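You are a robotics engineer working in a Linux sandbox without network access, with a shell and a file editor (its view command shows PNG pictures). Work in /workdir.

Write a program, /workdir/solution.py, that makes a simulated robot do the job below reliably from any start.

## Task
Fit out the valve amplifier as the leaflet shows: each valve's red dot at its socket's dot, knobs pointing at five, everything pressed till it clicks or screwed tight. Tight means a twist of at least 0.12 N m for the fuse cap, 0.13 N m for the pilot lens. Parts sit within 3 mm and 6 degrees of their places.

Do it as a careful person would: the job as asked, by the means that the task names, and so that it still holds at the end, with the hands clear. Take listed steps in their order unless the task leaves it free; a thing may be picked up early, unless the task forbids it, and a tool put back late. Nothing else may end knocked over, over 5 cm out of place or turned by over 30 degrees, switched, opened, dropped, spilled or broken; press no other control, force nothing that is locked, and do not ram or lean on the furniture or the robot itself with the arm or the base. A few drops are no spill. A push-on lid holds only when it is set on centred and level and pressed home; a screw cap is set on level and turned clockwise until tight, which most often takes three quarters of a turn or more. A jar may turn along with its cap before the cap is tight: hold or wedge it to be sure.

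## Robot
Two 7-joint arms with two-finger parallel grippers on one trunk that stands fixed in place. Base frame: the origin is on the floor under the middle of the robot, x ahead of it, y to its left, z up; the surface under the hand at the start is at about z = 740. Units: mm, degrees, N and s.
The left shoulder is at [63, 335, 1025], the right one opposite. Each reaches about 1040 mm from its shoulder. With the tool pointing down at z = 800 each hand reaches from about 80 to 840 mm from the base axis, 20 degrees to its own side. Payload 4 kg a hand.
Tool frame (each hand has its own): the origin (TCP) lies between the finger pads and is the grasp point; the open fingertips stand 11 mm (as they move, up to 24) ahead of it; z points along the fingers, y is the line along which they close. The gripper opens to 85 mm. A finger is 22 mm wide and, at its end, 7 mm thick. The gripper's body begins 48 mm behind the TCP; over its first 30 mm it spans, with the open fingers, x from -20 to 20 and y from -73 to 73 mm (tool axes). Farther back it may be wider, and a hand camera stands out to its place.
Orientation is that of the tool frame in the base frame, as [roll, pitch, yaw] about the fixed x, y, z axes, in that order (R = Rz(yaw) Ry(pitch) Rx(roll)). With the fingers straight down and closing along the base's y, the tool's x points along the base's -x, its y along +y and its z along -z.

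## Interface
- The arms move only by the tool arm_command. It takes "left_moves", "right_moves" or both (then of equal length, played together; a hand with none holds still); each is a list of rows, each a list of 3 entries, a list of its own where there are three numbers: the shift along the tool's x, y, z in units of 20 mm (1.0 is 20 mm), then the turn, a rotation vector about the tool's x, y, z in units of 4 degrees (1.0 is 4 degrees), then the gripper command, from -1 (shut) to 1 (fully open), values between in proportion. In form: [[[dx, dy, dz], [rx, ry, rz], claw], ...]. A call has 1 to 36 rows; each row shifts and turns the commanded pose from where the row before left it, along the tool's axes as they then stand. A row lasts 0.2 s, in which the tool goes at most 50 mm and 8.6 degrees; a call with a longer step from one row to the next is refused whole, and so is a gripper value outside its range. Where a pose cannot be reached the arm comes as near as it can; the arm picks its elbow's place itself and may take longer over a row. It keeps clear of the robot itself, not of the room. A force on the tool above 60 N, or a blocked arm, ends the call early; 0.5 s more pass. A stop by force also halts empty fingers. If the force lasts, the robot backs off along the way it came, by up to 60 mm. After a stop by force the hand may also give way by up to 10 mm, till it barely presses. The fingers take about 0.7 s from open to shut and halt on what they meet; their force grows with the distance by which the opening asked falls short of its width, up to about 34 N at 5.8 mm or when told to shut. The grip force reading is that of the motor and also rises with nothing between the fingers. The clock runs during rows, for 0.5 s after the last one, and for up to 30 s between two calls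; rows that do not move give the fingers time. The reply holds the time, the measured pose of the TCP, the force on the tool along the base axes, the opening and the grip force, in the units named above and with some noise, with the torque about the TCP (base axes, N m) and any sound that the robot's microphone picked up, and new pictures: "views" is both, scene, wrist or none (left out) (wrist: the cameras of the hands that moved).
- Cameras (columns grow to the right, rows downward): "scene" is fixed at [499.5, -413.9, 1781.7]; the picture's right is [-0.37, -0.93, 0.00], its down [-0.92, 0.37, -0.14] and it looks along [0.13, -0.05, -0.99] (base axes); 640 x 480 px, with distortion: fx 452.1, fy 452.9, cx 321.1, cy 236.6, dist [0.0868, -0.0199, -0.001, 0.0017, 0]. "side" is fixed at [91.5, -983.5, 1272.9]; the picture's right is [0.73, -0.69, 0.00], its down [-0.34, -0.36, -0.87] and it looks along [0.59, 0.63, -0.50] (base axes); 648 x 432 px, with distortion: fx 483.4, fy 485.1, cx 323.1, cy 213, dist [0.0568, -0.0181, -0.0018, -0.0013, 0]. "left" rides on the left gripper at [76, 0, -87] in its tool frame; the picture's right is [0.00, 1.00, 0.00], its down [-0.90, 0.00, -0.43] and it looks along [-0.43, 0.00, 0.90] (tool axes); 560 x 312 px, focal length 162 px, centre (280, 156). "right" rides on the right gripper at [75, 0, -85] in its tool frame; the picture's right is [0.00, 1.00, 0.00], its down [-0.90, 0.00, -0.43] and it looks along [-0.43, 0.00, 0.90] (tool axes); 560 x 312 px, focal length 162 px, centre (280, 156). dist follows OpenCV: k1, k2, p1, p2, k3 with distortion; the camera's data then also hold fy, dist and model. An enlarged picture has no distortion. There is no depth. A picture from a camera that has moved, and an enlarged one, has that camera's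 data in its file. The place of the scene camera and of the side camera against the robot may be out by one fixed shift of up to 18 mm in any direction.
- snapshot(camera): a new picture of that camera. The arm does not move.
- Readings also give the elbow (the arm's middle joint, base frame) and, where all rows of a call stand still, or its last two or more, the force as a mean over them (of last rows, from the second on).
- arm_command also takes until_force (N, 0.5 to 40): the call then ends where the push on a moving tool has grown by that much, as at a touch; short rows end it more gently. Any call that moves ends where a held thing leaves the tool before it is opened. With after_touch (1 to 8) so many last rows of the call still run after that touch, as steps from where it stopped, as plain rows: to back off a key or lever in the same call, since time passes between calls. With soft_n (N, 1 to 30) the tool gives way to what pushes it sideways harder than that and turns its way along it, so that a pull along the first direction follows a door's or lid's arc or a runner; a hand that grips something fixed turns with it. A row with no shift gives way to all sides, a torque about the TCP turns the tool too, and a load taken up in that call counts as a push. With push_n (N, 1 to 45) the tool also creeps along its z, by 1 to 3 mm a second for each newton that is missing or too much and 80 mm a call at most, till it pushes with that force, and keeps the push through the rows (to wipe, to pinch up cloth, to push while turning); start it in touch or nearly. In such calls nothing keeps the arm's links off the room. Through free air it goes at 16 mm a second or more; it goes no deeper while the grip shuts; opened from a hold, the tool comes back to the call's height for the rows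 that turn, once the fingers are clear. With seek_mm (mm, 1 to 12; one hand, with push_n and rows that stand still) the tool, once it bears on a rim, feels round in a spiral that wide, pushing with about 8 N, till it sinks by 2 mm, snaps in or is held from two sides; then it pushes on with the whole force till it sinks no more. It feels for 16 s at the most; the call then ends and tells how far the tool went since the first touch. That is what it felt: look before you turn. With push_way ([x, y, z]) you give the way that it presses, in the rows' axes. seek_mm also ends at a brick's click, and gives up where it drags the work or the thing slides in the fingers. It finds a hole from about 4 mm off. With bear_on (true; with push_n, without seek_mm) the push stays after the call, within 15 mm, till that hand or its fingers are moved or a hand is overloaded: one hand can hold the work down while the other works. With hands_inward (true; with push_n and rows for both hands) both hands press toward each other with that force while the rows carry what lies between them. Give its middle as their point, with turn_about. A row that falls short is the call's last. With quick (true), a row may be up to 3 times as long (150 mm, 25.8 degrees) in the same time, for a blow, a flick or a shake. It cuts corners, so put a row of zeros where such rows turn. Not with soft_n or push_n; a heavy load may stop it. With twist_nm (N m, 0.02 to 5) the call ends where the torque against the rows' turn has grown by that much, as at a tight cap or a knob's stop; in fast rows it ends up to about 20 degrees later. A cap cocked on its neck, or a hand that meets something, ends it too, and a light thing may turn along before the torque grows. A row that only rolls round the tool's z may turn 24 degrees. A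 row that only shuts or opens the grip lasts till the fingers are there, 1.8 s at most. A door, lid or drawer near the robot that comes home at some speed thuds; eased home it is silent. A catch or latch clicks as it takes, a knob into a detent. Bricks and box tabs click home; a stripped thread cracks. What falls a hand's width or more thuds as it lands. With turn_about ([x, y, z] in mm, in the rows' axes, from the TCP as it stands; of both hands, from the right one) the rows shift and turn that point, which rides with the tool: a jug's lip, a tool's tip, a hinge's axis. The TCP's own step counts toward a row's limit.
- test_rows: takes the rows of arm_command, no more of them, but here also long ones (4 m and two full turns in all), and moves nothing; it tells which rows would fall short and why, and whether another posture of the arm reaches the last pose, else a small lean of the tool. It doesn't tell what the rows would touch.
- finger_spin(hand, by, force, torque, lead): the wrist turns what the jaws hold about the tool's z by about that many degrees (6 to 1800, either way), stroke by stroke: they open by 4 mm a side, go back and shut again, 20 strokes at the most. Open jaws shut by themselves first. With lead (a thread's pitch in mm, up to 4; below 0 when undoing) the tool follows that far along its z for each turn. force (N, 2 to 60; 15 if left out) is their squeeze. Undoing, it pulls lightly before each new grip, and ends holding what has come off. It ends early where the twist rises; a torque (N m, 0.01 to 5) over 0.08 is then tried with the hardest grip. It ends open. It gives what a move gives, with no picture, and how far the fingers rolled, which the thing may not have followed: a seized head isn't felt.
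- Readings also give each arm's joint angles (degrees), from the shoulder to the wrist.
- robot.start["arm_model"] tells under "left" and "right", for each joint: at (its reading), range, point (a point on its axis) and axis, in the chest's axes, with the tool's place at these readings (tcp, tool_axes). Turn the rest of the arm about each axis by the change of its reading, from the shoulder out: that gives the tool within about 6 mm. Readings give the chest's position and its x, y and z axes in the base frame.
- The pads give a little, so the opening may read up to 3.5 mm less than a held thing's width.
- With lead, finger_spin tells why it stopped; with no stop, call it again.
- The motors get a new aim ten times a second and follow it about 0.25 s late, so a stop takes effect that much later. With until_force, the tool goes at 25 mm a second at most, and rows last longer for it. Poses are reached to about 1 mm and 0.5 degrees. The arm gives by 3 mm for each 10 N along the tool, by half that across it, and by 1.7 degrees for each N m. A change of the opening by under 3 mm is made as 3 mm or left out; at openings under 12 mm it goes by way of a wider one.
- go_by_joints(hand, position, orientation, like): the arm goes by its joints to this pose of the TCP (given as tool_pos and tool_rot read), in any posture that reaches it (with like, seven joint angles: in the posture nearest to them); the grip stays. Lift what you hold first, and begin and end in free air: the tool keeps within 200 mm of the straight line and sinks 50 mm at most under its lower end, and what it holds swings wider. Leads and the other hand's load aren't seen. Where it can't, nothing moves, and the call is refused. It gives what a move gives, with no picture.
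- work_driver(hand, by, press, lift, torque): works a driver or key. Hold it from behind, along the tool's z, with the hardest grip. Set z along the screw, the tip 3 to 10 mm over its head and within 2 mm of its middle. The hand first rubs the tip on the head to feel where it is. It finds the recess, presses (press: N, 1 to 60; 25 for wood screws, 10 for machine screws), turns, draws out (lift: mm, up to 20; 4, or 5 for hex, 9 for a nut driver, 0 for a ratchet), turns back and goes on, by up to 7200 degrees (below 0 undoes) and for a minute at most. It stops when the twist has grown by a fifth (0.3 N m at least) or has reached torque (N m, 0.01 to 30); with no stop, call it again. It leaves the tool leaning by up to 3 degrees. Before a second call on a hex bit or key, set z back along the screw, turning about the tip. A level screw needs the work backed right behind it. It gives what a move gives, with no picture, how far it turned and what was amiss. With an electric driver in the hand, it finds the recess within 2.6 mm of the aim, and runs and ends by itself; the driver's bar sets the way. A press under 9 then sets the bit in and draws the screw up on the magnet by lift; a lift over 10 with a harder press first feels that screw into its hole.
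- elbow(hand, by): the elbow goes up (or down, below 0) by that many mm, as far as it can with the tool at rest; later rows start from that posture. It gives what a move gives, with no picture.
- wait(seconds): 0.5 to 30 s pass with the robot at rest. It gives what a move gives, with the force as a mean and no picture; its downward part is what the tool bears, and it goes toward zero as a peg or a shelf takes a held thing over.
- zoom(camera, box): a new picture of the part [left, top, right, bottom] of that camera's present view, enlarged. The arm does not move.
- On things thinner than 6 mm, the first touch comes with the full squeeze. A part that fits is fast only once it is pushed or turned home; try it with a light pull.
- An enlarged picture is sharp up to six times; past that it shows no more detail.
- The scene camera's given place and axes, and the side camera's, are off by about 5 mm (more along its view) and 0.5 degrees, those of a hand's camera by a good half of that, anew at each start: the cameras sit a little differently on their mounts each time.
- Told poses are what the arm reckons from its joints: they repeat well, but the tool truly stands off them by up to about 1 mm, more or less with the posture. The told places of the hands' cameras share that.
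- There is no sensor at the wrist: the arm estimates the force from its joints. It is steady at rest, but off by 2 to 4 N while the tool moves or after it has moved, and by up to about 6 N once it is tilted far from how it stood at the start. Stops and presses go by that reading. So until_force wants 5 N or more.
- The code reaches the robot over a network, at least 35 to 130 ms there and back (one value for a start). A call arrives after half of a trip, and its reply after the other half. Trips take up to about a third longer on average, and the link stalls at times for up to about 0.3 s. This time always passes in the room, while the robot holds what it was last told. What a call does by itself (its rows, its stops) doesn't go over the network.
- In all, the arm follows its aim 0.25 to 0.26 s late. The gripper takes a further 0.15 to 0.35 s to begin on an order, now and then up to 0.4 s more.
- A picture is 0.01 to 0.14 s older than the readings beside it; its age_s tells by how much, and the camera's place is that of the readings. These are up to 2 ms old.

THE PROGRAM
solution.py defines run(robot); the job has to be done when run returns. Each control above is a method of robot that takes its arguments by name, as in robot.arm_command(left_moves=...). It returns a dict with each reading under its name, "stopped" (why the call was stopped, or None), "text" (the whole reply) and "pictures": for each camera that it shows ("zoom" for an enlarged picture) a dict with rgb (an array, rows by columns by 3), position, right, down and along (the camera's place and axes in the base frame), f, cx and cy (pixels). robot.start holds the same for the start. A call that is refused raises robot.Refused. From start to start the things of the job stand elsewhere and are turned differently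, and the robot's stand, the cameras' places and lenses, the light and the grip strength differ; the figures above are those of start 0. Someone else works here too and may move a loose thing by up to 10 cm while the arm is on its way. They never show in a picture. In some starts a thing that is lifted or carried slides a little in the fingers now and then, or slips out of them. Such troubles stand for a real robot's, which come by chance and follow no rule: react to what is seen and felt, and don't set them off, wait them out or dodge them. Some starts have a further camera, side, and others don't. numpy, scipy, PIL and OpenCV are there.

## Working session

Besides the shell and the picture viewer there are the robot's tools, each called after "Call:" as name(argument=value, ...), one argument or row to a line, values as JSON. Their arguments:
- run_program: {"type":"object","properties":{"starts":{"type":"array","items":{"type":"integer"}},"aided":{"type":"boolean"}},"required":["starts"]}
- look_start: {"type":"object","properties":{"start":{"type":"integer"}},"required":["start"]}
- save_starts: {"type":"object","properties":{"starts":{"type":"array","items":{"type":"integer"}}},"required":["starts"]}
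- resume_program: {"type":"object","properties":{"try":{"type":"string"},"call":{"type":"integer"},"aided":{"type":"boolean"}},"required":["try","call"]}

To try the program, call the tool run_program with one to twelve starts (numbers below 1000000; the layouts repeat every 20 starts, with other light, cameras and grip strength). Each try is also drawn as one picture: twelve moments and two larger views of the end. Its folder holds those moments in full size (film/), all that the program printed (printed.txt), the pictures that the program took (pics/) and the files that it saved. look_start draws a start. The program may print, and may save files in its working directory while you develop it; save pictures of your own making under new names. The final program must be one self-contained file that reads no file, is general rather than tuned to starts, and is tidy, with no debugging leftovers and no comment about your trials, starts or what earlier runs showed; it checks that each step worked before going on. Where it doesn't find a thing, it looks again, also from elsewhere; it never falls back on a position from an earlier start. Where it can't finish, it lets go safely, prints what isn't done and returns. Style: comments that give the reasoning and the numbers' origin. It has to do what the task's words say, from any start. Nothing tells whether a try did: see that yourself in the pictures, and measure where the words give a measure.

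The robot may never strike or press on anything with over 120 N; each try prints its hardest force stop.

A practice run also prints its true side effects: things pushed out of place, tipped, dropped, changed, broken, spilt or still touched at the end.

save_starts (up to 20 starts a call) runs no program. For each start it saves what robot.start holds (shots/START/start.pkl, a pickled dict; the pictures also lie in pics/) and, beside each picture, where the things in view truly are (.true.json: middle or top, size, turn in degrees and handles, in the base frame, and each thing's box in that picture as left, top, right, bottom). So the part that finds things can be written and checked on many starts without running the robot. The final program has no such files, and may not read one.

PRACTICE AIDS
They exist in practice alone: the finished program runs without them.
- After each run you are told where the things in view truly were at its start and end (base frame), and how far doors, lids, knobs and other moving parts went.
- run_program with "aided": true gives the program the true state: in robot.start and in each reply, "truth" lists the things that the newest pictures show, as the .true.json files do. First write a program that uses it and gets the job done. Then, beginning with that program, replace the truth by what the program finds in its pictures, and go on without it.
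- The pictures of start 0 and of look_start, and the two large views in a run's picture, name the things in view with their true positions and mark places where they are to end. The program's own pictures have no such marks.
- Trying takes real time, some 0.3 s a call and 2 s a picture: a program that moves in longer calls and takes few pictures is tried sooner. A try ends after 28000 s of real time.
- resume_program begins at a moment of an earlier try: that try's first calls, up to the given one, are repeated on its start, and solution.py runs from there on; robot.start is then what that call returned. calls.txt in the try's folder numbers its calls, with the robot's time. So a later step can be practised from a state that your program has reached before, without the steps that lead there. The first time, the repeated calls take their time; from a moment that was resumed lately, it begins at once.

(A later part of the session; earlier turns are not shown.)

```bash
cd /workdir; cat src/60_looking.py
```

```text
# ---------------------------------------------------------------- getting about and looking


def red_dots(picture):
    """The middles of the small round red patches, in pixels."""
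    r, g = np.float32(picture.rgb.transpose(2, 0, 1)[:2])
    count, labels, boxes, _ = cv2.connectedComponentsWithStats(np.uint8((r - g > 0.3 * (r + g + 10)) & (r > 90)))
    found = []
    for i in range(1, count):
        x, y, w, h, area = boxes[i]
        if area >= max(12, 0.6 * w * h) and min(x, y) > 3 and x + w < r.shape[1] - 3 and y + h < r.shape[0] - 3:
            near = np.s_[y - 3:y + h + 3, x - 3:x + w + 3]
            redness, inside = (r - g)[near], labels[near] == i
            weight = ramp(redness, np.median(redness[~inside]), np.percentile(redness[inside], 70))
            found.append(vec(*ndimage.center_of_mass(weight * ndimage.binary_dilation(inside, iterations=2))[::-1]) + (x - 3, y - 3))
    return np.array(found).reshape(-1, 2)


def seated(home, socket_dot, picture):
    """The fitted valve as a picture from the front shows it, or None. The socket holds its foot, so
    its two dots, measured against the socket's, give its turn and its lean to within a degree."""
    shape, pixels = home.shape, red_dots(picture)
    glass = np.linalg.norm(shape.solids[-1].corners[0, :2])
    dots = np.array([(shape.dot[0] + 1, 0, shape.dot[1]), (0.8 * glass, 0, shape.length - 0.13 * glass)])
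    offs = np.array([min(picture.on_level(pixels, point[2]) - point, key=np.linalg.norm, default=99 * UP)
                     for point in (socket_dot, *home.at(dots))])
    if np.linalg.norm(offs, axis=1).max() > 9:
        return None

    def posed(turning):
        return Thing(shape, home.foot, Rotation.from_rotvec(turning).as_matrix() @ home.axes)

    rays = unit(home.at(dots) + offs[1:] - offs[0] - picture.eye)
    return posed(least_squares(lambda x: np.cross(posed(x).at(dots) - picture.eye, rays).ravel(), np.zeros(3)).x)


def chassis_in(pictures, level_z):
    """The chassis, from the pattern of the six red dots at its sockets; None if no picture has it."""
    best, least = None, 6 * 4.0
    for picture in pictures:
        dots = picture.on_level(red_dots(picture), level_z + PLATE)
        for first, third in itertools.permutations(dots, 2):
            guess = upright(CHASSIS, 0 * UP, azimuth_of(first - third) - 90)
            guess.foot = (first + third) / 2 - guess.at(SOCKET_DOTS[1])
            misfit = np.linalg.norm(guess.at(SOCKET_DOTS)[:, None] - dots, axis=-1).min(1).sum()
            if misfit < least and abs(guess.yaw) < 90:  # the pattern is the same from behind
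                best, least = guess, misfit
    return best


def calibrate(chassis, pictures, camera):
    """Finds the chassis' place and the camera's error together, from the dots seen from all round."""
    seen = []
    for picture in pictures:
        pixels = red_dots(picture)
        off = np.linalg.norm(picture.on_level(pixels, chassis.foot[2])[:, None] - chassis.at(SOCKET_DOTS), axis=-1)
        if (off.min(1) < 16).any():
            seen.append((picture, pixels[off.min(1) < 16], off.argmin(1)[off.min(1) < 16]))

    def misses(x):
        dots = upright(CHASSIS, x[6:9], x[9]).at(SOCKET_DOTS)
        for picture in pictures:
            picture.correct(x[:6])
        return np.concatenate([(p.on_level(pixels, x[8]) - dots[which])[:, :2].ravel() for p, pixels, which in seen])

    result = least_squares(misses, np.r_[camera.error, chassis.foot, chassis.yaw], loss="soft_l1", f_scale=0.3)
    if len(seen) < 4 or np.median(np.abs(misses(result.x))) > 1:
        raise Trouble("the sockets' dots don't agree between the pictures")
    camera.error, chassis = result.x[:6], upright(CHASSIS, result.x[6:9], result.x[9])
    # The plate is the colour reference: a warm grey, with 5 % more red and 14 % less blue than green.
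    plate = chassis.at(np.insert(grid(np.arange(-90, 20, 6), np.arange(-170, 170, 6)), 2, 0, 1))
    colours = [p.rgb[tuple(np.int32(p.pixels(plate[p.shows(plate)])).T[::-1])] for p, _, _ in seen]
    camera.neutral = (np.median(np.concatenate(colours), 0) + 3) * np.exp([-0.05, 0, 0.145])
    return chassis


class Scout:
    """Moves the hand about above the bench and keeps the knowledge of the bench up to date."""

    def __init__(self, robot):
        self.robot, self.arm = robot, Arm(robot)
        self.bench, self.reliefs = None, {}
        self.held = self.hold = self.taken = None  # the part in the tool's frame, the hold, the part as it was found
        self.shifted, self.dead_ends = set(), []  # the shapes that have been pushed; parts that lay where they could not be taken

    def relief(self, *but):
        if not self.bench:
            return Relief(740)  # the level that the robot is told
        key = (*self.bench.things(*but), self.bench.clutter.tobytes())
        if key not in self.reliefs:
            self.reliefs = {**dict(list(self.reliefs.items())[-3:]), key: Relief(self.bench.level, key[:-1], self.bench.clutter)}
        return self.reliefs[key]

    def route(self, start, end, points, relief):
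        """Poses that lead from above one pose to above the other, 22 mm clear of everything. To keep
        within its joints the hand may turn either way round, tilt early or late, and draw in toward
        the robot at either end before it turns."""
        begin, finish = np.r_[start[0], angles_of(start[1])], np.r_[end[0], angles_of(end[1])]
        short = wrap(finish[3] - begin[3])
        pulls = sorted(grid((0, 120, 240), (0, 120, 240), (0, 35, -35)), key=lambda p: np.abs(p).sum())
        for (first, last, veer), swing, power in itertools.product(pulls, (short, short - np.sign(short) * 360), (1, 3, 1 / 3)):
            finish[3] = begin[3] + swing
            inner = [pose + np.r_[pull * level(azimuth_of(self.arm.shoulder - pose[:3]) + veer), 0, 0, 0] for pose, pull in ((begin, first), (finish, last))]
            stops, rows = [begin, *inner, finish], [begin]
            for a, b in zip(stops, stops[1:]):
                t = np.linspace(0, 1, int(np.ceil(max(np.linalg.norm((b - a)[:3]) / 30, np.abs(b - a)[3:].sum() / 7))) + 1)[1:, None]
                rows += list(a + (b - a) * t ** vec(1, 1, 1, 1, power, power))
            positions, axes = np.array(rows)[:, :3], attitude(*np.array(rows).T[3:])
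            low = positions[:, 2] + (points @ axes[:, 2].T).min(0) - relief.level - 25  # above a stray lying part
            z = positions[:, 2] + np.maximum(0, 22 - np.minimum(relief.gaps(points, positions, axes, 10), low))
            z = ndimage.maximum_filter1d(z, 3)
            positions[:, 2] = np.minimum(np.maximum.accumulate(z), np.maximum.accumulate(z[::-1])[::-1])
            last_joint = self.arm.wrist_joints(positions, axes)[3]
            if self.arm.reaches(positions, axes, 0)[1:].all() and (np.abs(np.diff(last_joint)) < 90).all():
                return list(zip(positions, axes))
        return None

    def outline(self):
        """Points on the hand and on what it holds, in the tool's frame."""
        if self.held:
            return np.r_[hand_points(self.arm.width), self.held.at(self.held.shape.hull[::3])]
        return hand_points(self.arm.width, self.arm.opening)

    def rise(self):
        """Lifts the hand till its load is clear, or till its empty fingers are free to open and shut."""
        (position, axes), points = self.arm.aim, self.outline() if self.held else hand_points(0, 28, 56, 85)
        gap = self.relief().gaps(points, position[None], axes[None], 3)[0]
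        if gap < 4:
            self.arm.go(position + UP * (6 - gap), step=20)

    def travel(self, position, axes):
        """Straight up, across, and straight down to the pose."""
        arm, relief, points = self.arm, self.relief(), self.outline()
        poses = self.route(arm.aim, (position, axes), points, relief)
        if not poses:
            middle = arm.nimble, attitude(-20, 10)
            legs = self.route(arm.aim, middle, points, relief), self.route(middle, (position, axes), points, relief)
            if not all(legs):
                raise Trouble("the arm has no way there")
            poses = legs[0] + legs[1]
        for way in (poses, poses[-1:]):
            arm.traverse(way)
            if np.linalg.norm(arm.position - poses[-1][0]) < 4 and Rotation.from_matrix(arm.axes @ axes.T).magnitude() < 0.04:
                break
        else:
            arm.by_joints(*poses[-1])
        if np.linalg.norm(arm.aim[0] - position) > 1:
            arm.go(position, axes, 25)

    def look(self, point, across, *offsets, heading=0, pitch=15):
        """A picture of the point, with the camera at about the first of these offsets from it that
        can be had. Higher up, and nearer to the robot or farther from it, will do where the arm must."""
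        arm = self.arm
        inward = -level(azimuth_of(point - arm.shoulder))
        choices = grid(range(len(offsets)), (1, 1.2, 1.5), (0, 40, -40, 90, -90, 160), range(-180, 180, 30), (-10, 5, 15, 25, 35, 45))
        eyes = point + np.array(offsets)[choices[:, 0].astype(int)] * choices[:, 1:2] + inward * choices[:, 2:3]
        known = {tuple(a): attitude(*a) for a in np.unique(choices[:, 3:], axis=0)}
        axes = np.array([known[tuple(a)] for a in choices[:, 3:]])
        positions = eyes - axes @ arm.eye
        seen = np.einsum("ni,nij->nj", unit(point - eyes), axes) @ arm.eye_axes
        # The fingers begin 12 degrees below the picture's middle.
        good = arm.reaches(positions, axes) & (seen[:, 1] < 0.03) & (seen[:, 2] > 0.85)
        cost = np.abs(choices[:, :3]) @ [1, 3, 0.03] + np.abs(wrap(choices[:, 3] - heading)) / (150 - 120 * bool(heading)) + np.abs(choices[:, 4] - pitch) / (40 - 30 * (pitch != 15))
        for i in sorted(np.flatnonzero(good), key=lambda i: cost[i]):
            if self.relief().gaps(self.outline(), positions[i:i + 1], axes[i:i + 1], 10)[0] > 22:
                self.travel(positions[i], axes[i])
                return arm.picture(point, across)
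        raise Trouble("the camera can't get there")

    def overviews(self, points):
        """Pictures of the bench from 360 mm above those of the points that the arm can get to."""
        self.arm.opening, pictures = 85, []
        for point in points:
            with contextlib.suppress(Trouble):
                pictures.append(self.look(point, 300, 360 * UP))
        return pictures

    def sweep(self, shift=0.0):
        """Twelve pictures that cover the right arm's part of the bench."""
        z = self.bench.level if self.bench else 740
        return self.overviews([vec(x + shift, y + shift, z) for x, ys in ((430, 1), (600, -1), (770, 1)) for y in (-830, -600, -370, -140)[::ys]])

    def find_chassis(self):
        for shift in (0, -50, 40):
            pictures = self.sweep(shift)
            chassis = chassis_in(pictures, 740)
            if chassis:
                break
        else:
            raise Trouble("the chassis is not to be seen")
        self.bench, middle = Bench(chassis), chassis.at(SOCKET_DOTS.mean(0))
        # Turning the hand shows the camera's sideways error, tilting it the error in depth.
        close = [self.look(middle, 150, vec(*offset), heading=heading, pitch=pitch) for heading, pitch, offset in (
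            (60, 15, (0, 20, 240)), (-90, 15, (0, -20, 240)), (0, 15, (0, 0, 175)), (0, 45, (-100, 0, 200)),
            (30, 45, (-80, -50, 200)), (0, -10, (55, 0, 200)), (180, 15, (-30, 0, 220)))]
        self.bench = Bench(calibrate(chassis, pictures + close, self.arm.camera))
        return pictures

    def close_look(self, thing, azimuths=(), border=0):
        """A close picture from straight above, or at a slant from the first azimuth with a clear view."""
        points = thing.at(UP * np.linspace(0.2, 1, 5)[:, None] * thing.shape.length)
        offsets = [level(a) * 140 + UP * (150 + thing.shape.length * thing.standing / 2) for a in azimuths]
        offsets.sort(key=lambda o: sum(t.hides(points, thing.middle + o).sum() for t in self.bench.things(thing)))
        above = UP * (190 + thing.shape.length * thing.standing / 2)
        return self.look(thing.middle, max(2.4 * thing.shape.size + border, 80), *offsets or [above])

    def examine(self, part):
        """What close pictures make of a part: None if it isn't there. From above alone, the green
        half of a lying lens would pass for a standing one."""
        self.arm.opening = 85
        found = self.study(part) if part.upset or part.shape is LENS and not part.checked else self.measure(part)
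        lies = found and abs(found.axes[2, 2]) < 0.5
        if found and (found.shape is CAN and lies or found.shape is CAP and (lies or part.upset)):
            ways = azimuth_of(found.axes[:, 2]) + vec(0, 180)[:, None] if lies else [vec(180, 120, -120, 60, -60)]
            if sum(top_likeness(found, self.close_look(found, way)) for way in ways) < 0:
                found.foot, found.axes = found.top, found.axes * [1, -1, -1]
        if found:
            found.checked, found.upset = True, part.upset and not found.standing
        return found

    def measure(self, part):
        """The place of a part that stands or lies about where it is thought to, and a standing valve's turn."""
        views, others, way = [self.close_look(part)], self.bench.things(part), azimuth_of(part.axes[:, 2])
        if part.shape.dot and part.standing:
            way = (with_dot(self.bench.recognise(part, views), views, others) or part).yaw
            views.append(self.close_look(part, way + vec(0, 20, -20, 180, 40, -40, 150, -150)))
        elif part.shape.dot:
            views.append(self.close_look(part, way + vec(90, -90, 45, -45, 135, -135)))
        found = self.bench.recognise(part, views)
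        score = found.score
        if score < LEAST_SCORE:
            return None
        if found.shape.dot and found.standing:
            rough, fine = with_dot(found, views, others), with_dot(centred(found, views[1]), views[1:], others)
            if not rough:
                return None
            head_on = fine and abs(unit((views[1].eye - found.middle)[:2]) @ rough.axes[:2, 0]) > 0.75
            found = upright(found.shape, found.foot, (fine if head_on else rough).yaw)
        found.score = score
        return found

    def study(self, part):
        """The pose of an upset part, from above and from three sides. Its score is its prominence."""
        bench = self.bench
        views = [self.close_look(part, ways, 60) for ways in [(), *(way + vec(0, 25, -25, 50, -50) for way in (180, 60, -60))]]
        found = bench.make_out(part, views)
        if found:
            found.score = prominence(found, views, bench.things(part, bench.ledge))
        return found if found and found.score > 0.25 else None

    def verify(self, part):
        """Lists what close pictures make of the part in its stead, and returns that."""
        found = self.examine(part)
        self.bench.replace(part, found)
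        return self.verify(found) if found and part.upset and found.shape.dot and found.standing else found

    def take_stock(self, pictures, widely=False, upset=False):
        """Finds what is missing in the pictures and checks each find from close by. A wrong find
        may have stood in the way of a right one, so the search is then made anew."""
        bench = self.bench
        for _ in range(8):
            bench.loose = [t for t in bench.loose if t.checked or t.shape not in KIT]
            bench.search(pictures, widely)
            for part in [t for t in bench.parts(*KIT) if not t.checked]:
                part.upset = upset
                found = self.verify(part)
                if not found:
                    bench.mistaken.append(part)
                elif found.shape is not part.shape:
                    rivals = [t for t in bench.parts(found.shape) if t.checked]
                    if len(rivals) + sum(t.shape is found.shape for t in bench.fitted) > KIT[found.shape]:
                        bench.mistaken.append(part)
                        bench.replace(min(rivals, key=lambda t: t.score))
                if not found or found.shape is not part.shape:
                    break
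            else:
                break
        bench.loose, bench.mistaken = [t for t in bench.loose if t.checked or t.shape not in KIT], []
        bench.map_clutter(pictures)

    def find_fallen(self, shape, pictures, near):
        """Looks for a missing part wherever something new has appeared, and lists the best match."""
        best = None
        for guess in self.bench.novelties(shape, pictures, near)[:4]:
            guess.upset = True
            found = self.examine(guess)
            if found and found.shape is shape and not any(overlap(found, t) for t in self.bench.parts(*KIT)):
                best = max(best or found, found, key=lambda t: t.score)
                if best.score > 0.6:
                    break
        if best:
            self.bench.loose.append(best)
            if shape.dot and best.standing:
                self.verify(best)
            self.bench.map_clutter(pictures)

    def look_again(self, lost, wanted=()):
        """Brings the knowledge of the bench up to date, till the lost things and all parts of the
        wanted shapes are found: first round the lost things, then everywhere, then from other places."""
        bench, upset = self.bench, any(thing.upset for thing in lost)
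        unknown = {shape: bench.missing(shape) - sum(t.shape is shape and t not in bench.loose for t in lost) for shape in {**HOLDERS, **KIT}}
        unknown.update(dict.fromkeys(wanted, 0))
        for shift, widely in ((None, False), (0, False), (-60, True)):
            pictures = self.overviews([bench.ground(t.middle[None])[0] for t in lost]) + (self.sweep(shift) if shift is not None else [])
            for thing in [*lost, *bench.gone(pictures)]:
                bench.replace(thing)
            if pictures:
                self.take_stock(pictures, widely, upset or widely)
                for shape in KIT if upset or shift is not None else []:
                    for _ in range(bench.missing(shape) - unknown[shape]):
                        self.find_fallen(shape, pictures, lost[0].middle if lost else bench.chassis.foot)
                if all(bench.missing(shape) <= count for shape, count in unknown.items()):
                    return

    def survey(self):
        """Finds the chassis and the kit. A part that isn't found would be in the way unseen, so it is looked for at once."""
        self.take_stock(self.find_chassis())
        wanted = [shape for shape in KIT if self.bench.missing(shape)]
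        if wanted:
            self.look_again([], wanted)
```

```bash
cd /workdir; cat src/70_moving.py
```

```text
# ---------------------------------------------------------------- moving parts about


SLIDE = 28  # a carried part may slide down between the pads by about this much before it is lost

# A move of the shut fingertips that shifts a part, and the part as it should then lie.
Stroke = collections.namedtuple("Stroke", "cost after start axes travel rolled")


def in_hand(shape, hold):
    """The part in the tool's frame."""
    return Thing(shape, -hold.position @ hold.axes, hold.axes.T)


def distance(one, other):
    """How far two readings of a part are apart at its ends, or at a knob's pointer."""
    ends = np.array([[0, 0, 0], UP * one.shape.length, [one.shape.radius * (not one.shape.turned), 0, 0]])
    return np.linalg.norm(one.at(ends) - other.at(ends), axis=1).max()


def knocked(part):
    """The part, marked as one that may now rest any way up."""
    part.upset = True
    return part


def grips(width, hold):
    """Whether the opening is that of the hold. The pads give, and a part is not as thick everywhere."""
    return 0.7 * hold.width - 1.5 < width < hold.width + 2.5


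def tool_for(held, feet, axes):
    """The tool poses that bring the held part to these feet and axes."""
    tool_axes = axes @ held.axes.T
    return feet - tool_axes @ held.foot, tool_axes


class Mover(Scout):
    def approach(self, part, position, axes, opening):
        """Brings the hand to just above the part. Someone may have moved the part meanwhile, so it
        is looked for from there; that view is a poor one, so a doubt is settled from farther up."""
        checked = part not in self.bench.parts(*KIT)
        while True:
            self.rise()
            self.arm.grip(opening)
            self.travel(position, axes)
            if checked:
                return
            view = self.arm.picture(part.middle, 3 * part.shape.size + 30)
            now = fit(part, [view], self.bench.things(part, self.bench.ledge), step=1, finest=0.5)
            if now.score > LEAST_SCORE and distance(now, part) < 3:
                return
            now, checked = self.examine(part), True
            if not now or distance(now, part) > 2:
                raise Trouble(f"the {part.shape.name} is no longer where it was", part)

    def grasp(self, part, hold):
        arm, axes = self.arm, part.axes @ hold.axes
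        position, way = part.at(hold.position), way_in(axes)
        tips = position[2] + (fingers(round(hold.opening)).hull @ axes[2]).min()
        above = way * (part.at(part.shape.hull)[:, 2].max() + 8 - tips) / way[2]
        arm.shunned.append((position, axes))  # till it has worked
        self.approach(part, position + above, axes, hold.opening)
        if not arm.follow([(position, axes)], 5, until_force=8):
            arm.go(position + above, axes)
            raise Trouble(f"the fingers met something on their way to the {part.shape.name}", knocked(part))
        if part.shape.radius < 6 and not part.standing:
            # There is no height to spare beside so thin a part: the fingers shut just clear of the bench.
            arm.feel(position - 5 * UP, 5)
            arm.go(arm.position + UP * (0.6 + 0.3 * max(arm.force[2], 0)), axes, 3)
        # The pads will centre the part along the closing line; across it, the hand's own error stays.
        held = in_hand(part.shape, hold).moved((position - arm.position) @ axes * [1, 0, 1])
        arm.grip(0)
        if not grips(arm.width, hold):
            arm.grip(hold.opening)
            raise Trouble(f"the fingers did not shut to the width of the {part.shape.name}", knocked(part))
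        arm.shunned.pop()
        self.held, self.hold, self.taken = held, hold, part
        self.bench.replace(part)

    def carried(self):
        """The held part in the base frame."""
        return Thing(self.held.shape, self.arm.position + self.arm.axes @ self.held.foot, self.arm.axes @ self.held.axes)

    def let_go(self, opening):
        """The fingers first open only a little: a tall part that the release sets rocking comes to rest between them."""
        self.arm.opening = self.arm.width + 5
        self.arm.rest(5)
        self.arm.grip(opening)
        self.arm.aim, self.held = (self.arm.position, self.arm.axes), None
        self.rise()

    def ways_down(self):
        """The attitudes in which the held part can be put down, and their costs. Best is stood up and
        facing as it has to in the end, then lying across the arm's line, then as it was taken."""
        shape, hold, taken, yaws = self.held.shape, self.hold, self.taken, np.arange(0, 360, 15.0)
        ways = [(taken.axes, 8)] if not taken.standing else []
        if taken.standing or sets_down(shape, hold, -UP):
            ways.append((np.eye(3), np.abs(wrap(yaws - 180 * bool(shape.dot))) / 40 * bool(taken.standing and (shape.dot or not shape.turned))))
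        if not taken.standing and sets_down(shape, hold, underside(hold)):
            ways.append((turn([0, 1, 0], 90 + shape.droop) @ turn(UP, -azimuth_of(underside(hold))), 4))
        attitudes = np.array([turn(UP, yaw) @ axes for axes, _ in ways for yaw in yaws])
        across = np.abs(np.abs(wrap(azimuth_of(attitudes[:, :, 2].T) + 30)) - 105) / 30 * (np.abs(attitudes[:, 2, 2]) < 0.7)
        return attitudes, np.concatenate([cost + 0 * yaws for _, cost in ways]) + across

    def put_down(self):
        """Sets the held part down on a free spot near the robot."""
        arm, bench, shape, relief = self.arm, self.bench, self.held.shape, self.relief()
        attitudes, costs = self.ways_down()
        spots = bench.chassis.at(np.insert(grid(np.arange(-420, -110, 25), np.arange(-480, 230, 25)), 2, -PLATE, 1))
        reach = shape.radius + 28 if attitudes[costs.argmin(), 2, 2] > 0.7 else shape.size + 25
        disc = np.concatenate([level(np.arange(0, 360, 15)) * r for r in np.arange(0, reach, 10)])
        spots = spots[relief.under(spots[:, None] + disc, 10).max(1) < bench.level + 1]
        # The arm is at its most nimble about 450 mm from the shoulder.
        spots = spots[np.argsort(np.linalg.norm(spots[:, :2] - arm.shoulder[:2] - (390, -230), axis=1))]
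        feet = np.array([resting(shape, 0 * UP, axes).foot for axes in attitudes])
        best = np.inf, None, None
        for spot in spots[::3][:25]:
            positions, axes = tool_for(self.held, spot + feet, attitudes)
            # The bench itself is found by touch, so 2 mm of its margin are waived.
            found, openings = rate_poses(positions + 2 * UP, axes, self.hold.width, arm, relief)
            found[~arm.reaches(positions + 150 * UP, axes, 0.5)] = np.inf  # the way there leads over the other parts
            i = np.argmin(found + costs)
            best = min(best, (found[i] + costs[i], Thing(shape, spot + feet[i], attitudes[i]), openings[i]), key=lambda b: b[0])
            if best[0] < costs.min() + 4.5:
                break
        cost, part, opening = best
        if not np.isfinite(cost):
            raise Trouble(f"there is no room to put the {shape.name} down")
        position, axes = tool_for(self.held, part.foot, part.axes)
        self.travel(position + SLIDE * UP, axes)
        if not arm.feel(position - SLIDE * UP, 5) or not grips(arm.width, self.hold):
            raise Trouble(f"the {shape.name} did not come down on the bench")
        part.upset = self.taken.upset
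        bench.loose.append(part)
        self.let_go(opening)
        if not self.verify(part):
            raise Trouble(f"the {shape.name} did not stay where it was put", knocked(part))

    def restage(self, part, hold):
        """Moves a part to where it is easier to take."""
        self.grasp(part, hold)
        self.put_down()

    def easiest_hold(self, part, relief):
        return min((holds.best(*holds.rate(part, self.arm, relief)) for holds in holds_for(part, self.arm.shoulder)), key=lambda b: b[0])

    def strokes(self, part):
        """Ways to shift a thing with the shut fingertips. A lying part is pushed by an end, along itself
        or along a wall that it will line up with, or is rolled under them, by half of their travel. A
        holder may be moved once, by two thirds of the 50 mm that the task allows."""
        bench, along, load = self.bench, azimuth_of(part.axes[:, 2]), [part]
        if part.shape in HOLDERS:
            moves = [(part.yaw + side, 32, False) for side in range(0, 360, 90) if part.shape not in self.shifted]
            load += [t for t in bench.parts(*KIT) if covers(part, t.middle[None])[0]]
        elif part.standing:
            moves = [(way, length, False) for way in range(0, 360, 45) for length in (20, 40)]
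        else:
            ways = [along, along + 180] + [wall.yaw + a for wall in [bench.chassis, *bench.parts(*HOLDERS)] for a in range(0, 360, 90)
                                           if covers(wall, part.middle[None], 40)[0] and 3 < abs(wrap(2 * (wall.yaw + a - along))) / 2 < 30]
            moves = [(along + side, 16, True) for side in (90, -90)] + list(itertools.product(ways, (30, 55, 85, 120), [False]))
        whole, without = self.relief(), self.relief(*load)
        firm = self.relief(*load, *[t for t in bench.parts(*KIT) if not t.standing])
        for way, length, rolled in moves:
            skew = 0 if rolled or part.standing else wrap(2 * (way - along)) / 2
            lined_up = part.moved(0, turn(UP, skew))
            slim = 1 if part.shape in HOLDERS else 0.5
            core = lined_up.at(part.shape.hull[::5] * [slim, slim, 0.9] + [0, 0, 0.05 * part.shape.length])
            path = core + level(way) * np.arange(10, length + 5, 5)[:, None, None]
            if not (firm.under(path, 1) > path[..., 2] + 1).any():
                crowded = (without.under(path, 1) > path[..., 2] + 1).any()
                if crowded and level(way) @ bench.chassis.axes[:, 0] > -0.5:
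                    continue  # other parts may only be pushed along toward the open front of the bench
                cost, start, axes, travel = self.best_stroke(part, way, length, rolled, without if rolled else whole, firm)
                if np.isfinite(cost):
                    after = lined_up.moved(travel / 2 if rolled else level(way) * length)
                    yield Stroke(cost + length / 60 + 4 * crowded, after, start, axes, travel, rolled)

    def best_stroke(self, part, way, length, rolled, first, later):
        """The cost, start, axes and travel of the hand, between the reliefs at the start and later on."""
        skews, asides = ([0], [0]) if rolled or part.standing else ((0, 25, -25), (0, 4, -4, 8, -8))
        asides = (0, 10, -10, 20, -20, 30, -30) if part.shape in HOLDERS else asides
        heading, skew, pitch, roll, aside = grid(range(0, 360, 90), skews, (0, 12, -12, 24, -24), (0, 12, -12, 24, -24), asides).T
        axes, hull, forward = attitude(way + heading + skew, pitch, roll), part.at(part.shape.hull), level(way)
        corners = np.concatenate([finger.corners for finger in fingers(0).solids[::6]]) @ axes.transpose(0, 2, 1)
        costs = (np.abs(pitch) + np.abs(roll) + np.abs(skew)) / 15 + np.abs(aside) / 4
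        if rolled:
            costs[np.abs(axes[:, :, 2] @ forward) > 0.05] = np.inf  # their underside, or an edge of it, has to run level
            travel = 1.4 * np.abs(axes[:, :, :2].transpose(0, 2, 1) @ forward) @ [22, 15]
            starts = part.middle - axes[:, :, 2] * fingertip(0) - forward * travel[:, None] / 4
            starts[:, 2] = part.middle[2] + HANDLING[part.shape].width / 2 - corners[..., 2].min(1)
        else:
            travel = np.full(len(axes), length + 4.0)
            starts = min(part.foot, part.top, key=lambda end: end @ forward) - axes[:, :, 2] * fingertip(0) + np.outer(aside, level(way + 90))
            starts -= forward * (((corners + starts[:, None]) @ forward).max(1) - (hull @ forward).min() + 4)[:, None]
            starts[:, 2] = hull[:, 2].min() + 4 - corners[..., 2].min(1)
        shares = np.linspace(0, 1, length // 15 + 3)
        for share in shares:
            left = np.flatnonzero(np.isfinite(costs))
            positions = starts[left] + forward * share * travel[left, None]
            room = (later if share else first).room(hand_points(0), positions, axes[left])
            room *= self.arm.reaches(positions, axes[left]) & self.arm.reaches(positions + 50 * UP, axes[left], 0.5)
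            costs[left] += np.where(room > 0, 4 / np.maximum(room, 1) / len(shares), np.inf)
        i = costs.argmin()
        return costs[i], starts[i], axes[i], forward * travel[i]

    def nudge(self, part, stroke):
        arm, (_, after, start, axes, travel, rolled) = self.arm, stroke
        self.approach(part, start + UP * (10 if rolled else 45), axes, 0)
        touched = arm.feel(start - 9 * UP * rolled)
        if touched and rolled:
            arm.follow([(arm.position + travel, axes)], 4, push_n=5, push_way=(axes.T @ -UP).tolist())
        elif not touched and not rolled:
            arm.follow([(start + travel, axes)], 5, until_force=12)
            self.shifted.add(part.shape)
            arm.go(arm.position - 3 * unit(travel))
        arm.go(arm.position + 30 * UP)
        self.bench.replace(part, after)
        self.rise()
        after.upset = part.upset
        self.look_again([after])
```

```bash
cd /workdir; cat src/80_fitting.py
```

```text
# ---------------------------------------------------------------- the job

# The leaflet's steps 2 to 8. The middle valves come last: the fingers need least room there.
STEPS = [(RECTIFIER, OCTAL_SOCKETS[0]), (POWER, OCTAL_SOCKETS[2]), (POWER, OCTAL_SOCKETS[1]),
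         *[(PREAMP, p) for p in NOVAL_SOCKETS], *[(CAN, p) for p in NOVAL_SOCKETS],
         (BULB, PILOT_HOLDER), (FUSE, FUSE_HOLDER), (LENS, PILOT_HOLDER), (CAP, FUSE_HOLDER), *[(KNOB, p) for p in SHAFTS],
         *[(RAIL, p) for p in RAIL_PLACES]]
PATIENCE = 6000  # s; the job takes about a third of that


class Fitter(Mover):
    def home_of(self, shape, place):
        """The sockets' dots are toward the front; a knob's five is toward the rear."""
        chassis = self.bench.chassis
        return upright(shape, chassis.at(vec(*place, HANDLING[shape].home)), chassis.yaw + 180 * bool(shape.dot))

    def plan(self, home):
        """The next move toward fitting a part: a function and its arguments."""
        strays = [part for part in self.bench.parts(*KIT) if covers(self.bench.chassis, part.middle[None])[0]]
        if strays:
            cost, hold = self.easiest_hold(strays[0], self.relief(strays[0]))
            return self.make_room(strays[:1], (cost, self.restage, strays[0], hold))
        if home.shape is RAIL:
            return self.plan_rail(home)
        shape, holds, moves = home.shape, top_holds(home.shape), []
        seat_costs = holds.rate(home, self.arm, self.relief())[0]
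        if HANDLING[shape].ending == "tight":
            seat_costs[holds.axes[..., 2, 2] > -0.999] = np.inf
        if shape.turned and not shape.dot:
            seat_costs = seat_costs.min(0)
        for part in self.bench.parts(shape):
            if part.standing:
                costs, openings = holds.rate(part, self.arm, self.relief(part))
                cost, hold = holds.best(costs + seat_costs, openings)
                moves.append((cost, self.install, part, hold, home))
            cost, hold = self.easiest_hold(part, self.relief(part))
            moves.append((cost + 12, self.restage, part, hold))
        cost, *move = min(moves, key=lambda m: m[0])
        return move if cost < 30 else self.make_room(self.bench.parts(shape), (cost - 12, *move))

    def plan_rail(self, home):
        """The stand slides a little when a rail is drawn, so the rails are looked at afresh."""
        holds, moves = rail_holds(), []
        seat_costs = np.minimum(*[holds.rate(home.moved(0, turn(UP, a)), self.arm, self.relief())[0][:, :1] for a in (0, 180)])
        for old in self.bench.parts(RAIL):
            rail = self.verify(old)
            if not rail:
                raise Trouble("a guard rail is no longer where it was", old)
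            costs, openings = holds.rate(rail, self.arm, self.relief(rail))
            moves.append((*holds.best(costs + seat_costs, openings), rail))
        cost, hold, rail = min(moves, key=lambda m: m[0], default=(np.inf, None, None))
        if not np.isfinite(cost):
            raise Trouble("the fingers can't get at a guard rail")
        return self.install, rail, hold, home

    def draw_rail(self):
        """Out of the stand's 16 mm holes, the bar settles between the pads: the legs swing in line
        with the fingers, but for the last 0.8 degrees."""
        self.arm.go(self.arm.aim[0] + 30 * UP, step=5)
        foot = self.carried().foot
        roll = angles_of(self.hold.axes)[2]
        swing = turn(self.hold.axes.T @ level(angles_of(self.hold.axes)[0]), roll - np.clip(roll, -0.8, 0.8))
        bar = self.held.at(UP * 136)
        self.held = Thing(RAIL, bar + swing @ (self.held.foot - bar), swing @ self.held.axes)
        self.arm.go(self.arm.aim[0] + 1.3 * (foot - self.carried().foot) * [1, 1, 0], step=10)  # away from the ledge behind

    def prospect(self, part, before, after):
        """What it would cost to take the part, once a thing has been shifted. If there is no hold yet, the
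        less of the bench round it is taken up by holders and chassis, or by the rails' side, the better."""
        bench = self.bench
        if before is part:
            # It may not line up as planned, and may get back to a place that has proved bad.
            poses, things = [after, Thing(part.shape, part.foot + after.middle - part.middle, part.axes)], bench.things(part)
            if any(distance(after, dead_end) < 12 for dead_end in self.dead_ends):
                return 70
        else:
            poses, things = [part], [after, *bench.things(part, before)]
        relief = Relief(bench.level, things, bench.clutter)
        around = poses[0].middle + np.insert(grid(*[np.arange(-60, 61, 10)] * 2), 2, 0, 1)
        taken = np.any([covers(t, around) for t in things if t.shape not in KIT] + [bench.chassis.local(around)[:, 0] > 0], 0)
        return min(max(self.easiest_hold(pose, relief)[0] for pose in poses), 40 + 30 * taken.mean())

    def make_room(self, parts, fallback):
        """Shifts one of the parts, if none has a good hold; or else a holder beside it, or takes a
        neighbour out of its way."""
        moves = [fallback]
        for part in parts if fallback[0] > 18 else []:
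            for stroke in sorted(self.strokes(part), key=lambda s: s.cost):
                moves.append((stroke.cost + self.prospect(part, part, stroke.after), self.nudge, part, stroke))
                if moves[-1][0] < 16:
                    break
            self.dead_ends.append(part)
        if min(m[0] for m in moves) > 25:
            for part, holder in itertools.product(parts, self.bench.parts(*HOLDERS)):
                for stroke in self.strokes(holder) if covers(holder, part.middle[None], 45)[0] else []:
                    if not covers(stroke.after, part.middle[None], 30)[0]:
                        moves.append((stroke.cost + self.prospect(part, holder, stroke.after), self.nudge, holder, stroke))
            for part, other in itertools.product(parts, self.bench.parts(*KIT)):
                if other is not part and other.shape not in (RAIL, FUSE) and np.linalg.norm((other.middle - part.middle)[:2]) < 110:
                    cost, hold = self.easiest_hold(other, self.relief(other))
                    moves.append((cost + min(self.easiest_hold(part, self.relief(part, other))[0], 60), self.restage, other, hold))
        cost, *move = min(moves, key=lambda m: m[0])
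        if not np.isfinite(cost):
            raise Trouble(f"the fingers can't get at the {parts[0].shape.name}")
        return move

    def install(self, part, hold, home):
        arm, how = self.arm, HANDLING[part.shape]
        self.grasp(part, hold)
        if part.shape is RAIL:
            self.draw_rail()
        same_every = 180 if part.shape is RAIL else 15 if part.shape.turned and not part.shape.dot else 360
        attitudes = np.array([turn(UP, a) @ home.axes for a in range(0, 360, same_every)])
        positions, axes = tool_for(self.held, home.foot, attitudes)
        costs, openings = rate_poses(positions, axes, hold.width, arm, self.relief())
        i = costs.argmin()
        self.travel(positions[i] + UP * (how.entry + SLIDE), axes[i])
        self.insert(positions[i], axes[i], how)
        self.bench.fitted.append(home)
        self.let_go(openings[i] or hold.opening)
        self.set_right(home)
        return True

    def insert(self, position, axes, how):
        """Takes the held part from above its place to its home. The holes leave about 0.6 mm of play,
        so a part often lands on the rim. It feels for its hole lightly: a firm push there would tilt it."""
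        arm, name = self.arm, self.held.shape.name
        arm.clicked = False
        if arm.follow([(position + UP * (how.entry + 4), axes)], 5, until_force=8):
            arm.feel(position - 3 * UP)
        elif self.held.shape not in (RAIL, FUSE):  # those two would not stand on the bench to be taken afresh
            raise Trouble(f"the {name} touches too early, so it has slid in the fingers")
        if how.ending == "tight":
            return self.screw(position)
        if self.held.shape is RAIL:
            self.probe(position, axes)
        for reach in (2, 4):
            if arm.position[2] > position[2] + how.loose + 2 and not arm.clicked:
                arm.press(8, seek_mm=reach)
                self.ease_off(position, axes)
        if arm.position[2] > position[2] + how.loose + 5.5:
            raise Trouble(f"the {name} does not find its hole")
        for options in ({"soft_n": 2}, {"seek_mm": 2}, {}):
            if not arm.clicked:
                arm.press(how.push, **options)
                self.ease_off(position, axes)
            if arm.clicked or how.ending == "depth":
                return
        raise Trouble(f"the {name} does not click home")

    def probe(self, position, axes):
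        """Finds a rail's holes. Dragged, its long legs would stick and swing, so it is lifted and set
        down again and again, each time at the likeliest spot not yet tried. One degree of swing
        about the bar is 2.4 mm at the tips, so the doubt is mostly across the rail."""
        arm, rim = self.arm, self.arm.position[2]
        spots = np.insert(grid(np.arange(-5, 5.1, 0.4), np.arange(-10, 10.1, 0.4)), 2, 0, 1)
        chance = (1 + np.sum((spots / [1, 2, 1]) ** 2, 1)) ** -1.5
        spots = position + spots @ self.bench.chassis.axes.T
        for _ in range(90):
            if arm.position[2] < max(rim - 5, position[2] + 15):  # on the plate it is 19.5 mm short of home
                return arm.feel(position - 3 * UP)
            chance *= 1 - 0.9 * np.exp(-np.sum((spots - arm.position)[:, :2] ** 2, 1) ** 2)
            spot = vec(*spots[chance.argmax(), :2], rim)
            arm.follow([(vec(*arm.position[:2], rim + 4), axes), (spot + 4 * UP, axes)], 5)
            arm.feel(spot - 8 * UP)
        raise Trouble("the guard rail does not find its holes")

    def ease_off(self, position, axes):
        """Takes the push off (the arm gives 3 mm for 10 N), and the sideways drift that came with it."""
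        arm = self.arm
        arm.go(vec(*position[:2], arm.position[2] + 0.3 * max(arm.force[2] - 4, 0)), axes, 3)

    def screw(self, position):
        """The part is let go on its thread and taken anew a little higher: that makes up for a slide in
        the fingers, and keeps the knuckles above the transformer as they come round. It is tightened to
        0.2 N m, half as much again as the task asks."""
        arm = self.arm
        arm.grip(self.hold.width + 9)
        arm.go(position + 5.5 * UP, step=5)
        for _ in range(4):
            arm.read(self.robot.finger_spin(hand="right", by=720, force=15, torque=0.2, lead=1))
            arm.aim = arm.position, arm.axes
            if np.linalg.norm((arm.position - position)[:2]) > 3:
                break
            if "rose to the torque" in arm.stopped:
                return
        raise Trouble(f"the {self.held.shape.name} did not come tight")

    def inspect(self, home):
        """The fitted part as a close picture shows it, or None. Its foot can only be in its place, so a
        shift of its top is a lean."""
        self.arm.opening = 85
        shape, chassis = home.shape, self.bench.chassis
        if shape.dot:
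            socket_dot = min(chassis.at(SOCKET_DOTS), key=lambda dot: np.linalg.norm(dot - home.at(vec(25, 0, 0))))
            found = seated(home, socket_dot, self.close_look(home, home.yaw + vec(0, 15, -15)))
            if found:
                return found
        views, others = [self.close_look(home)], [chassis] + [t for t in self.bench.fitted if not covers(home, t.foot[None])[0]]
        sways = vec(0, 8, -8) if shape is RAIL else vec(0)  # loose in its holes, a rail's bar can lean so far
        found = max((fit(home.moved(sway * home.axes[:, 1]), views, others) for sway in sways), key=lambda t: t.score)
        if found.score < LEAST_SCORE - 0.15 or np.linalg.norm(found.foot - home.foot) > 8 + sways.max():
            return None
        if shape.dot:
            return with_dot(found, views, others)
        lean = (found.foot - home.foot) / shape.length * (shape.length > 50)
        return Thing(shape, found.foot - lean * shape.length, Rotation.from_rotvec(np.cross(UP, lean)).as_matrix() @ found.axes)

    def set_right(self, home):
        """Turns and straightens a fitted part till it is within half of what the task allows: 3 degrees,
        and 1.5 mm at its middle."""
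        for _ in range(6):
            found = self.inspect(home)
            if not found:
                self.bench.fitted.remove(home)
                raise Trouble(f"the {home.shape.name} is not in its place", knocked(home.moved(0)))
            turned = np.degrees(Rotation.from_matrix(found.axes @ home.axes.T).magnitude())
            if home.shape.length < 35 and home.shape is not KNOB or turned < 3 and np.linalg.norm(found.top - home.top) < 3:
                return
            holds = top_holds(home.shape)
            costs, openings = holds.rate(found, self.arm, self.relief(home))
            cost, hold = holds.best(costs + holds.rate(home, self.arm, self.relief(home))[0], openings)
            if not np.isfinite(cost):
                return
            self.grasp(found, hold)
            self.arm.go(*tool_for(self.held, home.foot, home.axes), 1)
            self.let_go(hold.opening)

    def fit_part(self, home):
        """Makes move after move till the part is home. A hitch is put right before the next move; two
        whole searches that find no such part end the attempt."""
        trouble, searches = None, 0
        for _ in range(16):
            if self.arm.clock > PATIENCE:
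                break
            try:
                if trouble:
                    self.recover(trouble)
                trouble = None
                while not self.bench.parts(home.shape) and searches < 2:
                    if searches:  # a wrong find may have claimed its place, so the stock is taken anew
                        self.bench.loose = [t for t in self.bench.loose if t.upset or t.shape in HOLDERS]
                    searches += 1
                    self.look_again([], [home.shape])
                if not self.bench.parts(home.shape):
                    break
                move, *arguments = self.plan(home)
                if move(*arguments):
                    return
            except Trouble as new_trouble:
                trouble = new_trouble
        raise trouble or Trouble(f"no {home.shape.name} could be {'fitted' if self.bench.parts(home.shape) else 'found'}")

    def recover(self, trouble):
        """Puts down what is still held; if that doesn't settle where everything is, looks again."""
        arm, lost = self.arm, list(trouble.lost)
        try:
            if self.held and grips(arm.width, self.hold):
                return self.put_down()
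        except Trouble as next_trouble:
            lost += next_trouble.lost
        if self.held:
            lost.append(knocked(self.carried()))
            self.let_go(arm.width + 7)
        self.rise()
        # With nothing lost, the plan has failed for what is known of the parts in the way: it is measured anew.
        self.look_again(lost or [t for t in self.bench.parts(*KIT) if t.upset])

    def retire(self):
        """Puts down what is still held and lifts the hand clear."""
        try:
            if self.held:
                self.recover(Trouble("a part is still in the hand"))
            self.travel(self.arm.nimble + 50 * UP, attitude(-20, 10))
        except Trouble as trouble:
            print(f"The hand stays where it is: {trouble}.")
```

```bash
cd /workdir; for r in runs/04[5-9]* runs/05* runs/060*; do [ -f $r/log.txt ] && awk -v r=$r '/> (install|restage)/{last=$0} /arm_co.*left the tool/{print r, substr(last,1,110)}' $r/log.txt; done
```

```text
runs/047_start216  140 150 > restage power valve [ 470.2 -143.7  758.1] L124 s0.99 [T  [-0.2 -1.3 -2.1] y40.0 t92] ([-13.8   0. 
runs/047_start216  522 583 > restage pilot lens [ 796.2 -723.4  750.7] L-24 s1.58 ([-24.3  -6.5  12.3], A[ 15. 120.   0.], 19.00
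runs/047_start216  717 743 > install knob [ 482.8 -615.1  751.8] yaw170.9 s1.66 [T  [-2.8 -1.9 -1.8] y80.0 t0] ([-3.   0.  38.6]
runs/047_start217  210 183 > restage power valve [ 493.3 -635.6  756.5] L32 s0.56 [T  [ 1.7  1.6 -0.5] y125.0 t92] ([-13.8   0. 
runs/047_start217  263 231 > install power valve [ 441.6 -569.8  789.5] yaw88.1 s0.92 [T  [ 1.4 -1.2  0.5] y177.0 t0] ([ 2.6 -1.
runs/055_start228  451 444 > restage shield can [ 428.5 -299.   754.4] L-86 s1.29 [T  [ 1.5 -0.  -0.4] y-86.0 t90] ([-14.1   0. 
runs/055_start229  543 529 > restage shield can [ 590.5 -392.3  754.3] L43 s1.32 [T  [ 0.5  0.3 -0.3] y43.0 t90] ([-19.5   5.2  
runs/055_start235  253 230 > restage preamp valve [ 529.9 -336.1  751.2] L-162 s1.08 [T  [ 1.1  0.1 -1.2] y108.0 t91] ([-22.8   
runs/057_start240  476 378 > restage shield can [ 558.2 -447.6  753.8] L109 s1.45 ([-14.1   0.   38.3], A[ 0. 62.  0.], 29.00, 4
runs/058_start255  360 133 > install rectifier valve [ 721.9 -146.5  790.6] yaw-157.7 s0.95 ([ 2.9 -1.2 87.4], A[157.5  12.    0
runs/058_start255  616 192 > restage rectifier valve [ 369.3 -569.6  756.2] L76 s0.57 ([-13.8   0.   54.5], A[ 0. 62.  0.], 33.0
runs/058_start255  993 391 > restage preamp valve [ 531.2 -337.   750.5] L-163 s1.00 ([-22.8   6.1  44.7], A[-15.  80.  -0.], 21
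runs/058_start255 1507 896 > install knob [ 553.2 -640.2  750.3] yaw79.6 s1.73 ([ 0.   0.  38.8], A[0. 0. 0.], 12, 32.00) knob [
runs/060_start253  535 417 > restage shield can [ 457.6 -182.2  755.1] L-80 s1.21 ([-14.1   0.   38.3], A[ 0. 62.  0.], 29.00, 4
runs/060_start256  594 506 > restage shield can [ 444.9 -547.9  754.6] L-135 s0.98 ([-14.1   0.   38.3], A[ 0. 62.  0.], 29.00, 
runs/060_start264  526 417 > restage shield can [ 478.4 -217.   754.6] L-10 s1.14 ([-14.1   0.   38.3], A[ 0. 62.  0.], 29.00, 4
```

```bash
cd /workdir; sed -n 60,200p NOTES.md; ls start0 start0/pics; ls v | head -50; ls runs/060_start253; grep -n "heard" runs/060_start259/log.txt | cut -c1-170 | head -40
```

```text
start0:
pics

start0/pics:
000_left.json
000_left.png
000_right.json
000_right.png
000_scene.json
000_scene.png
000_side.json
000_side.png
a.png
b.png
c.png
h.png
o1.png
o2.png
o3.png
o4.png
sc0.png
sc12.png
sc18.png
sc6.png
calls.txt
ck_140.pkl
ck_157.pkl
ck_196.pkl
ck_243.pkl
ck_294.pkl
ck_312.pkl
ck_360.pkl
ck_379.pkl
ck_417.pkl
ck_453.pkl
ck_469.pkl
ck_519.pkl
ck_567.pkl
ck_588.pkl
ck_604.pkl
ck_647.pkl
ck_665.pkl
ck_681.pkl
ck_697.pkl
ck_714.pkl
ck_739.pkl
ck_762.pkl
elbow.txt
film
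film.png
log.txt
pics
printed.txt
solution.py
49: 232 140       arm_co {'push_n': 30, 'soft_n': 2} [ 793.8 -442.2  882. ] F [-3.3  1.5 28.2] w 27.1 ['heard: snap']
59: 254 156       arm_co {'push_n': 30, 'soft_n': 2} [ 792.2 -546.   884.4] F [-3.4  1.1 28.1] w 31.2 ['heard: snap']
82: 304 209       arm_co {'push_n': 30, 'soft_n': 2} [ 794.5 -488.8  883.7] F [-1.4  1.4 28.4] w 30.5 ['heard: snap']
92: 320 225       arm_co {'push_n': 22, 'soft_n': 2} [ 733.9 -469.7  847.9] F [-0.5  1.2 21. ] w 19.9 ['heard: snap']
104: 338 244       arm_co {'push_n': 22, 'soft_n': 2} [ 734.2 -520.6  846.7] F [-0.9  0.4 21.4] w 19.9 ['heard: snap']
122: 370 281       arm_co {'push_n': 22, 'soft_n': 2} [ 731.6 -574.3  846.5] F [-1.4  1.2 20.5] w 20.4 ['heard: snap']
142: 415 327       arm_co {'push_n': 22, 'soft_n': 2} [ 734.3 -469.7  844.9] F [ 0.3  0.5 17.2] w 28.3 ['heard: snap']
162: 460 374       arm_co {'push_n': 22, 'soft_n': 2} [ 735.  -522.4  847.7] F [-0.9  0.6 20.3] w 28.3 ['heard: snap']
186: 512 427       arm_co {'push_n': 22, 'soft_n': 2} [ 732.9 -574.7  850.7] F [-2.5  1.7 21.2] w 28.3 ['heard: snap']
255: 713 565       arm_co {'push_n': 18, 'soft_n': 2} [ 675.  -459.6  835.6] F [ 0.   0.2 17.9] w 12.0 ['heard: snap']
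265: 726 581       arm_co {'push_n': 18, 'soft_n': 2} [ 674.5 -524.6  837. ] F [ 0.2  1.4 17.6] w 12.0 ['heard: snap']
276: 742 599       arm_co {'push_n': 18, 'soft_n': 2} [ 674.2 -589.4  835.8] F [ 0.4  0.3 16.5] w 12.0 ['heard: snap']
```

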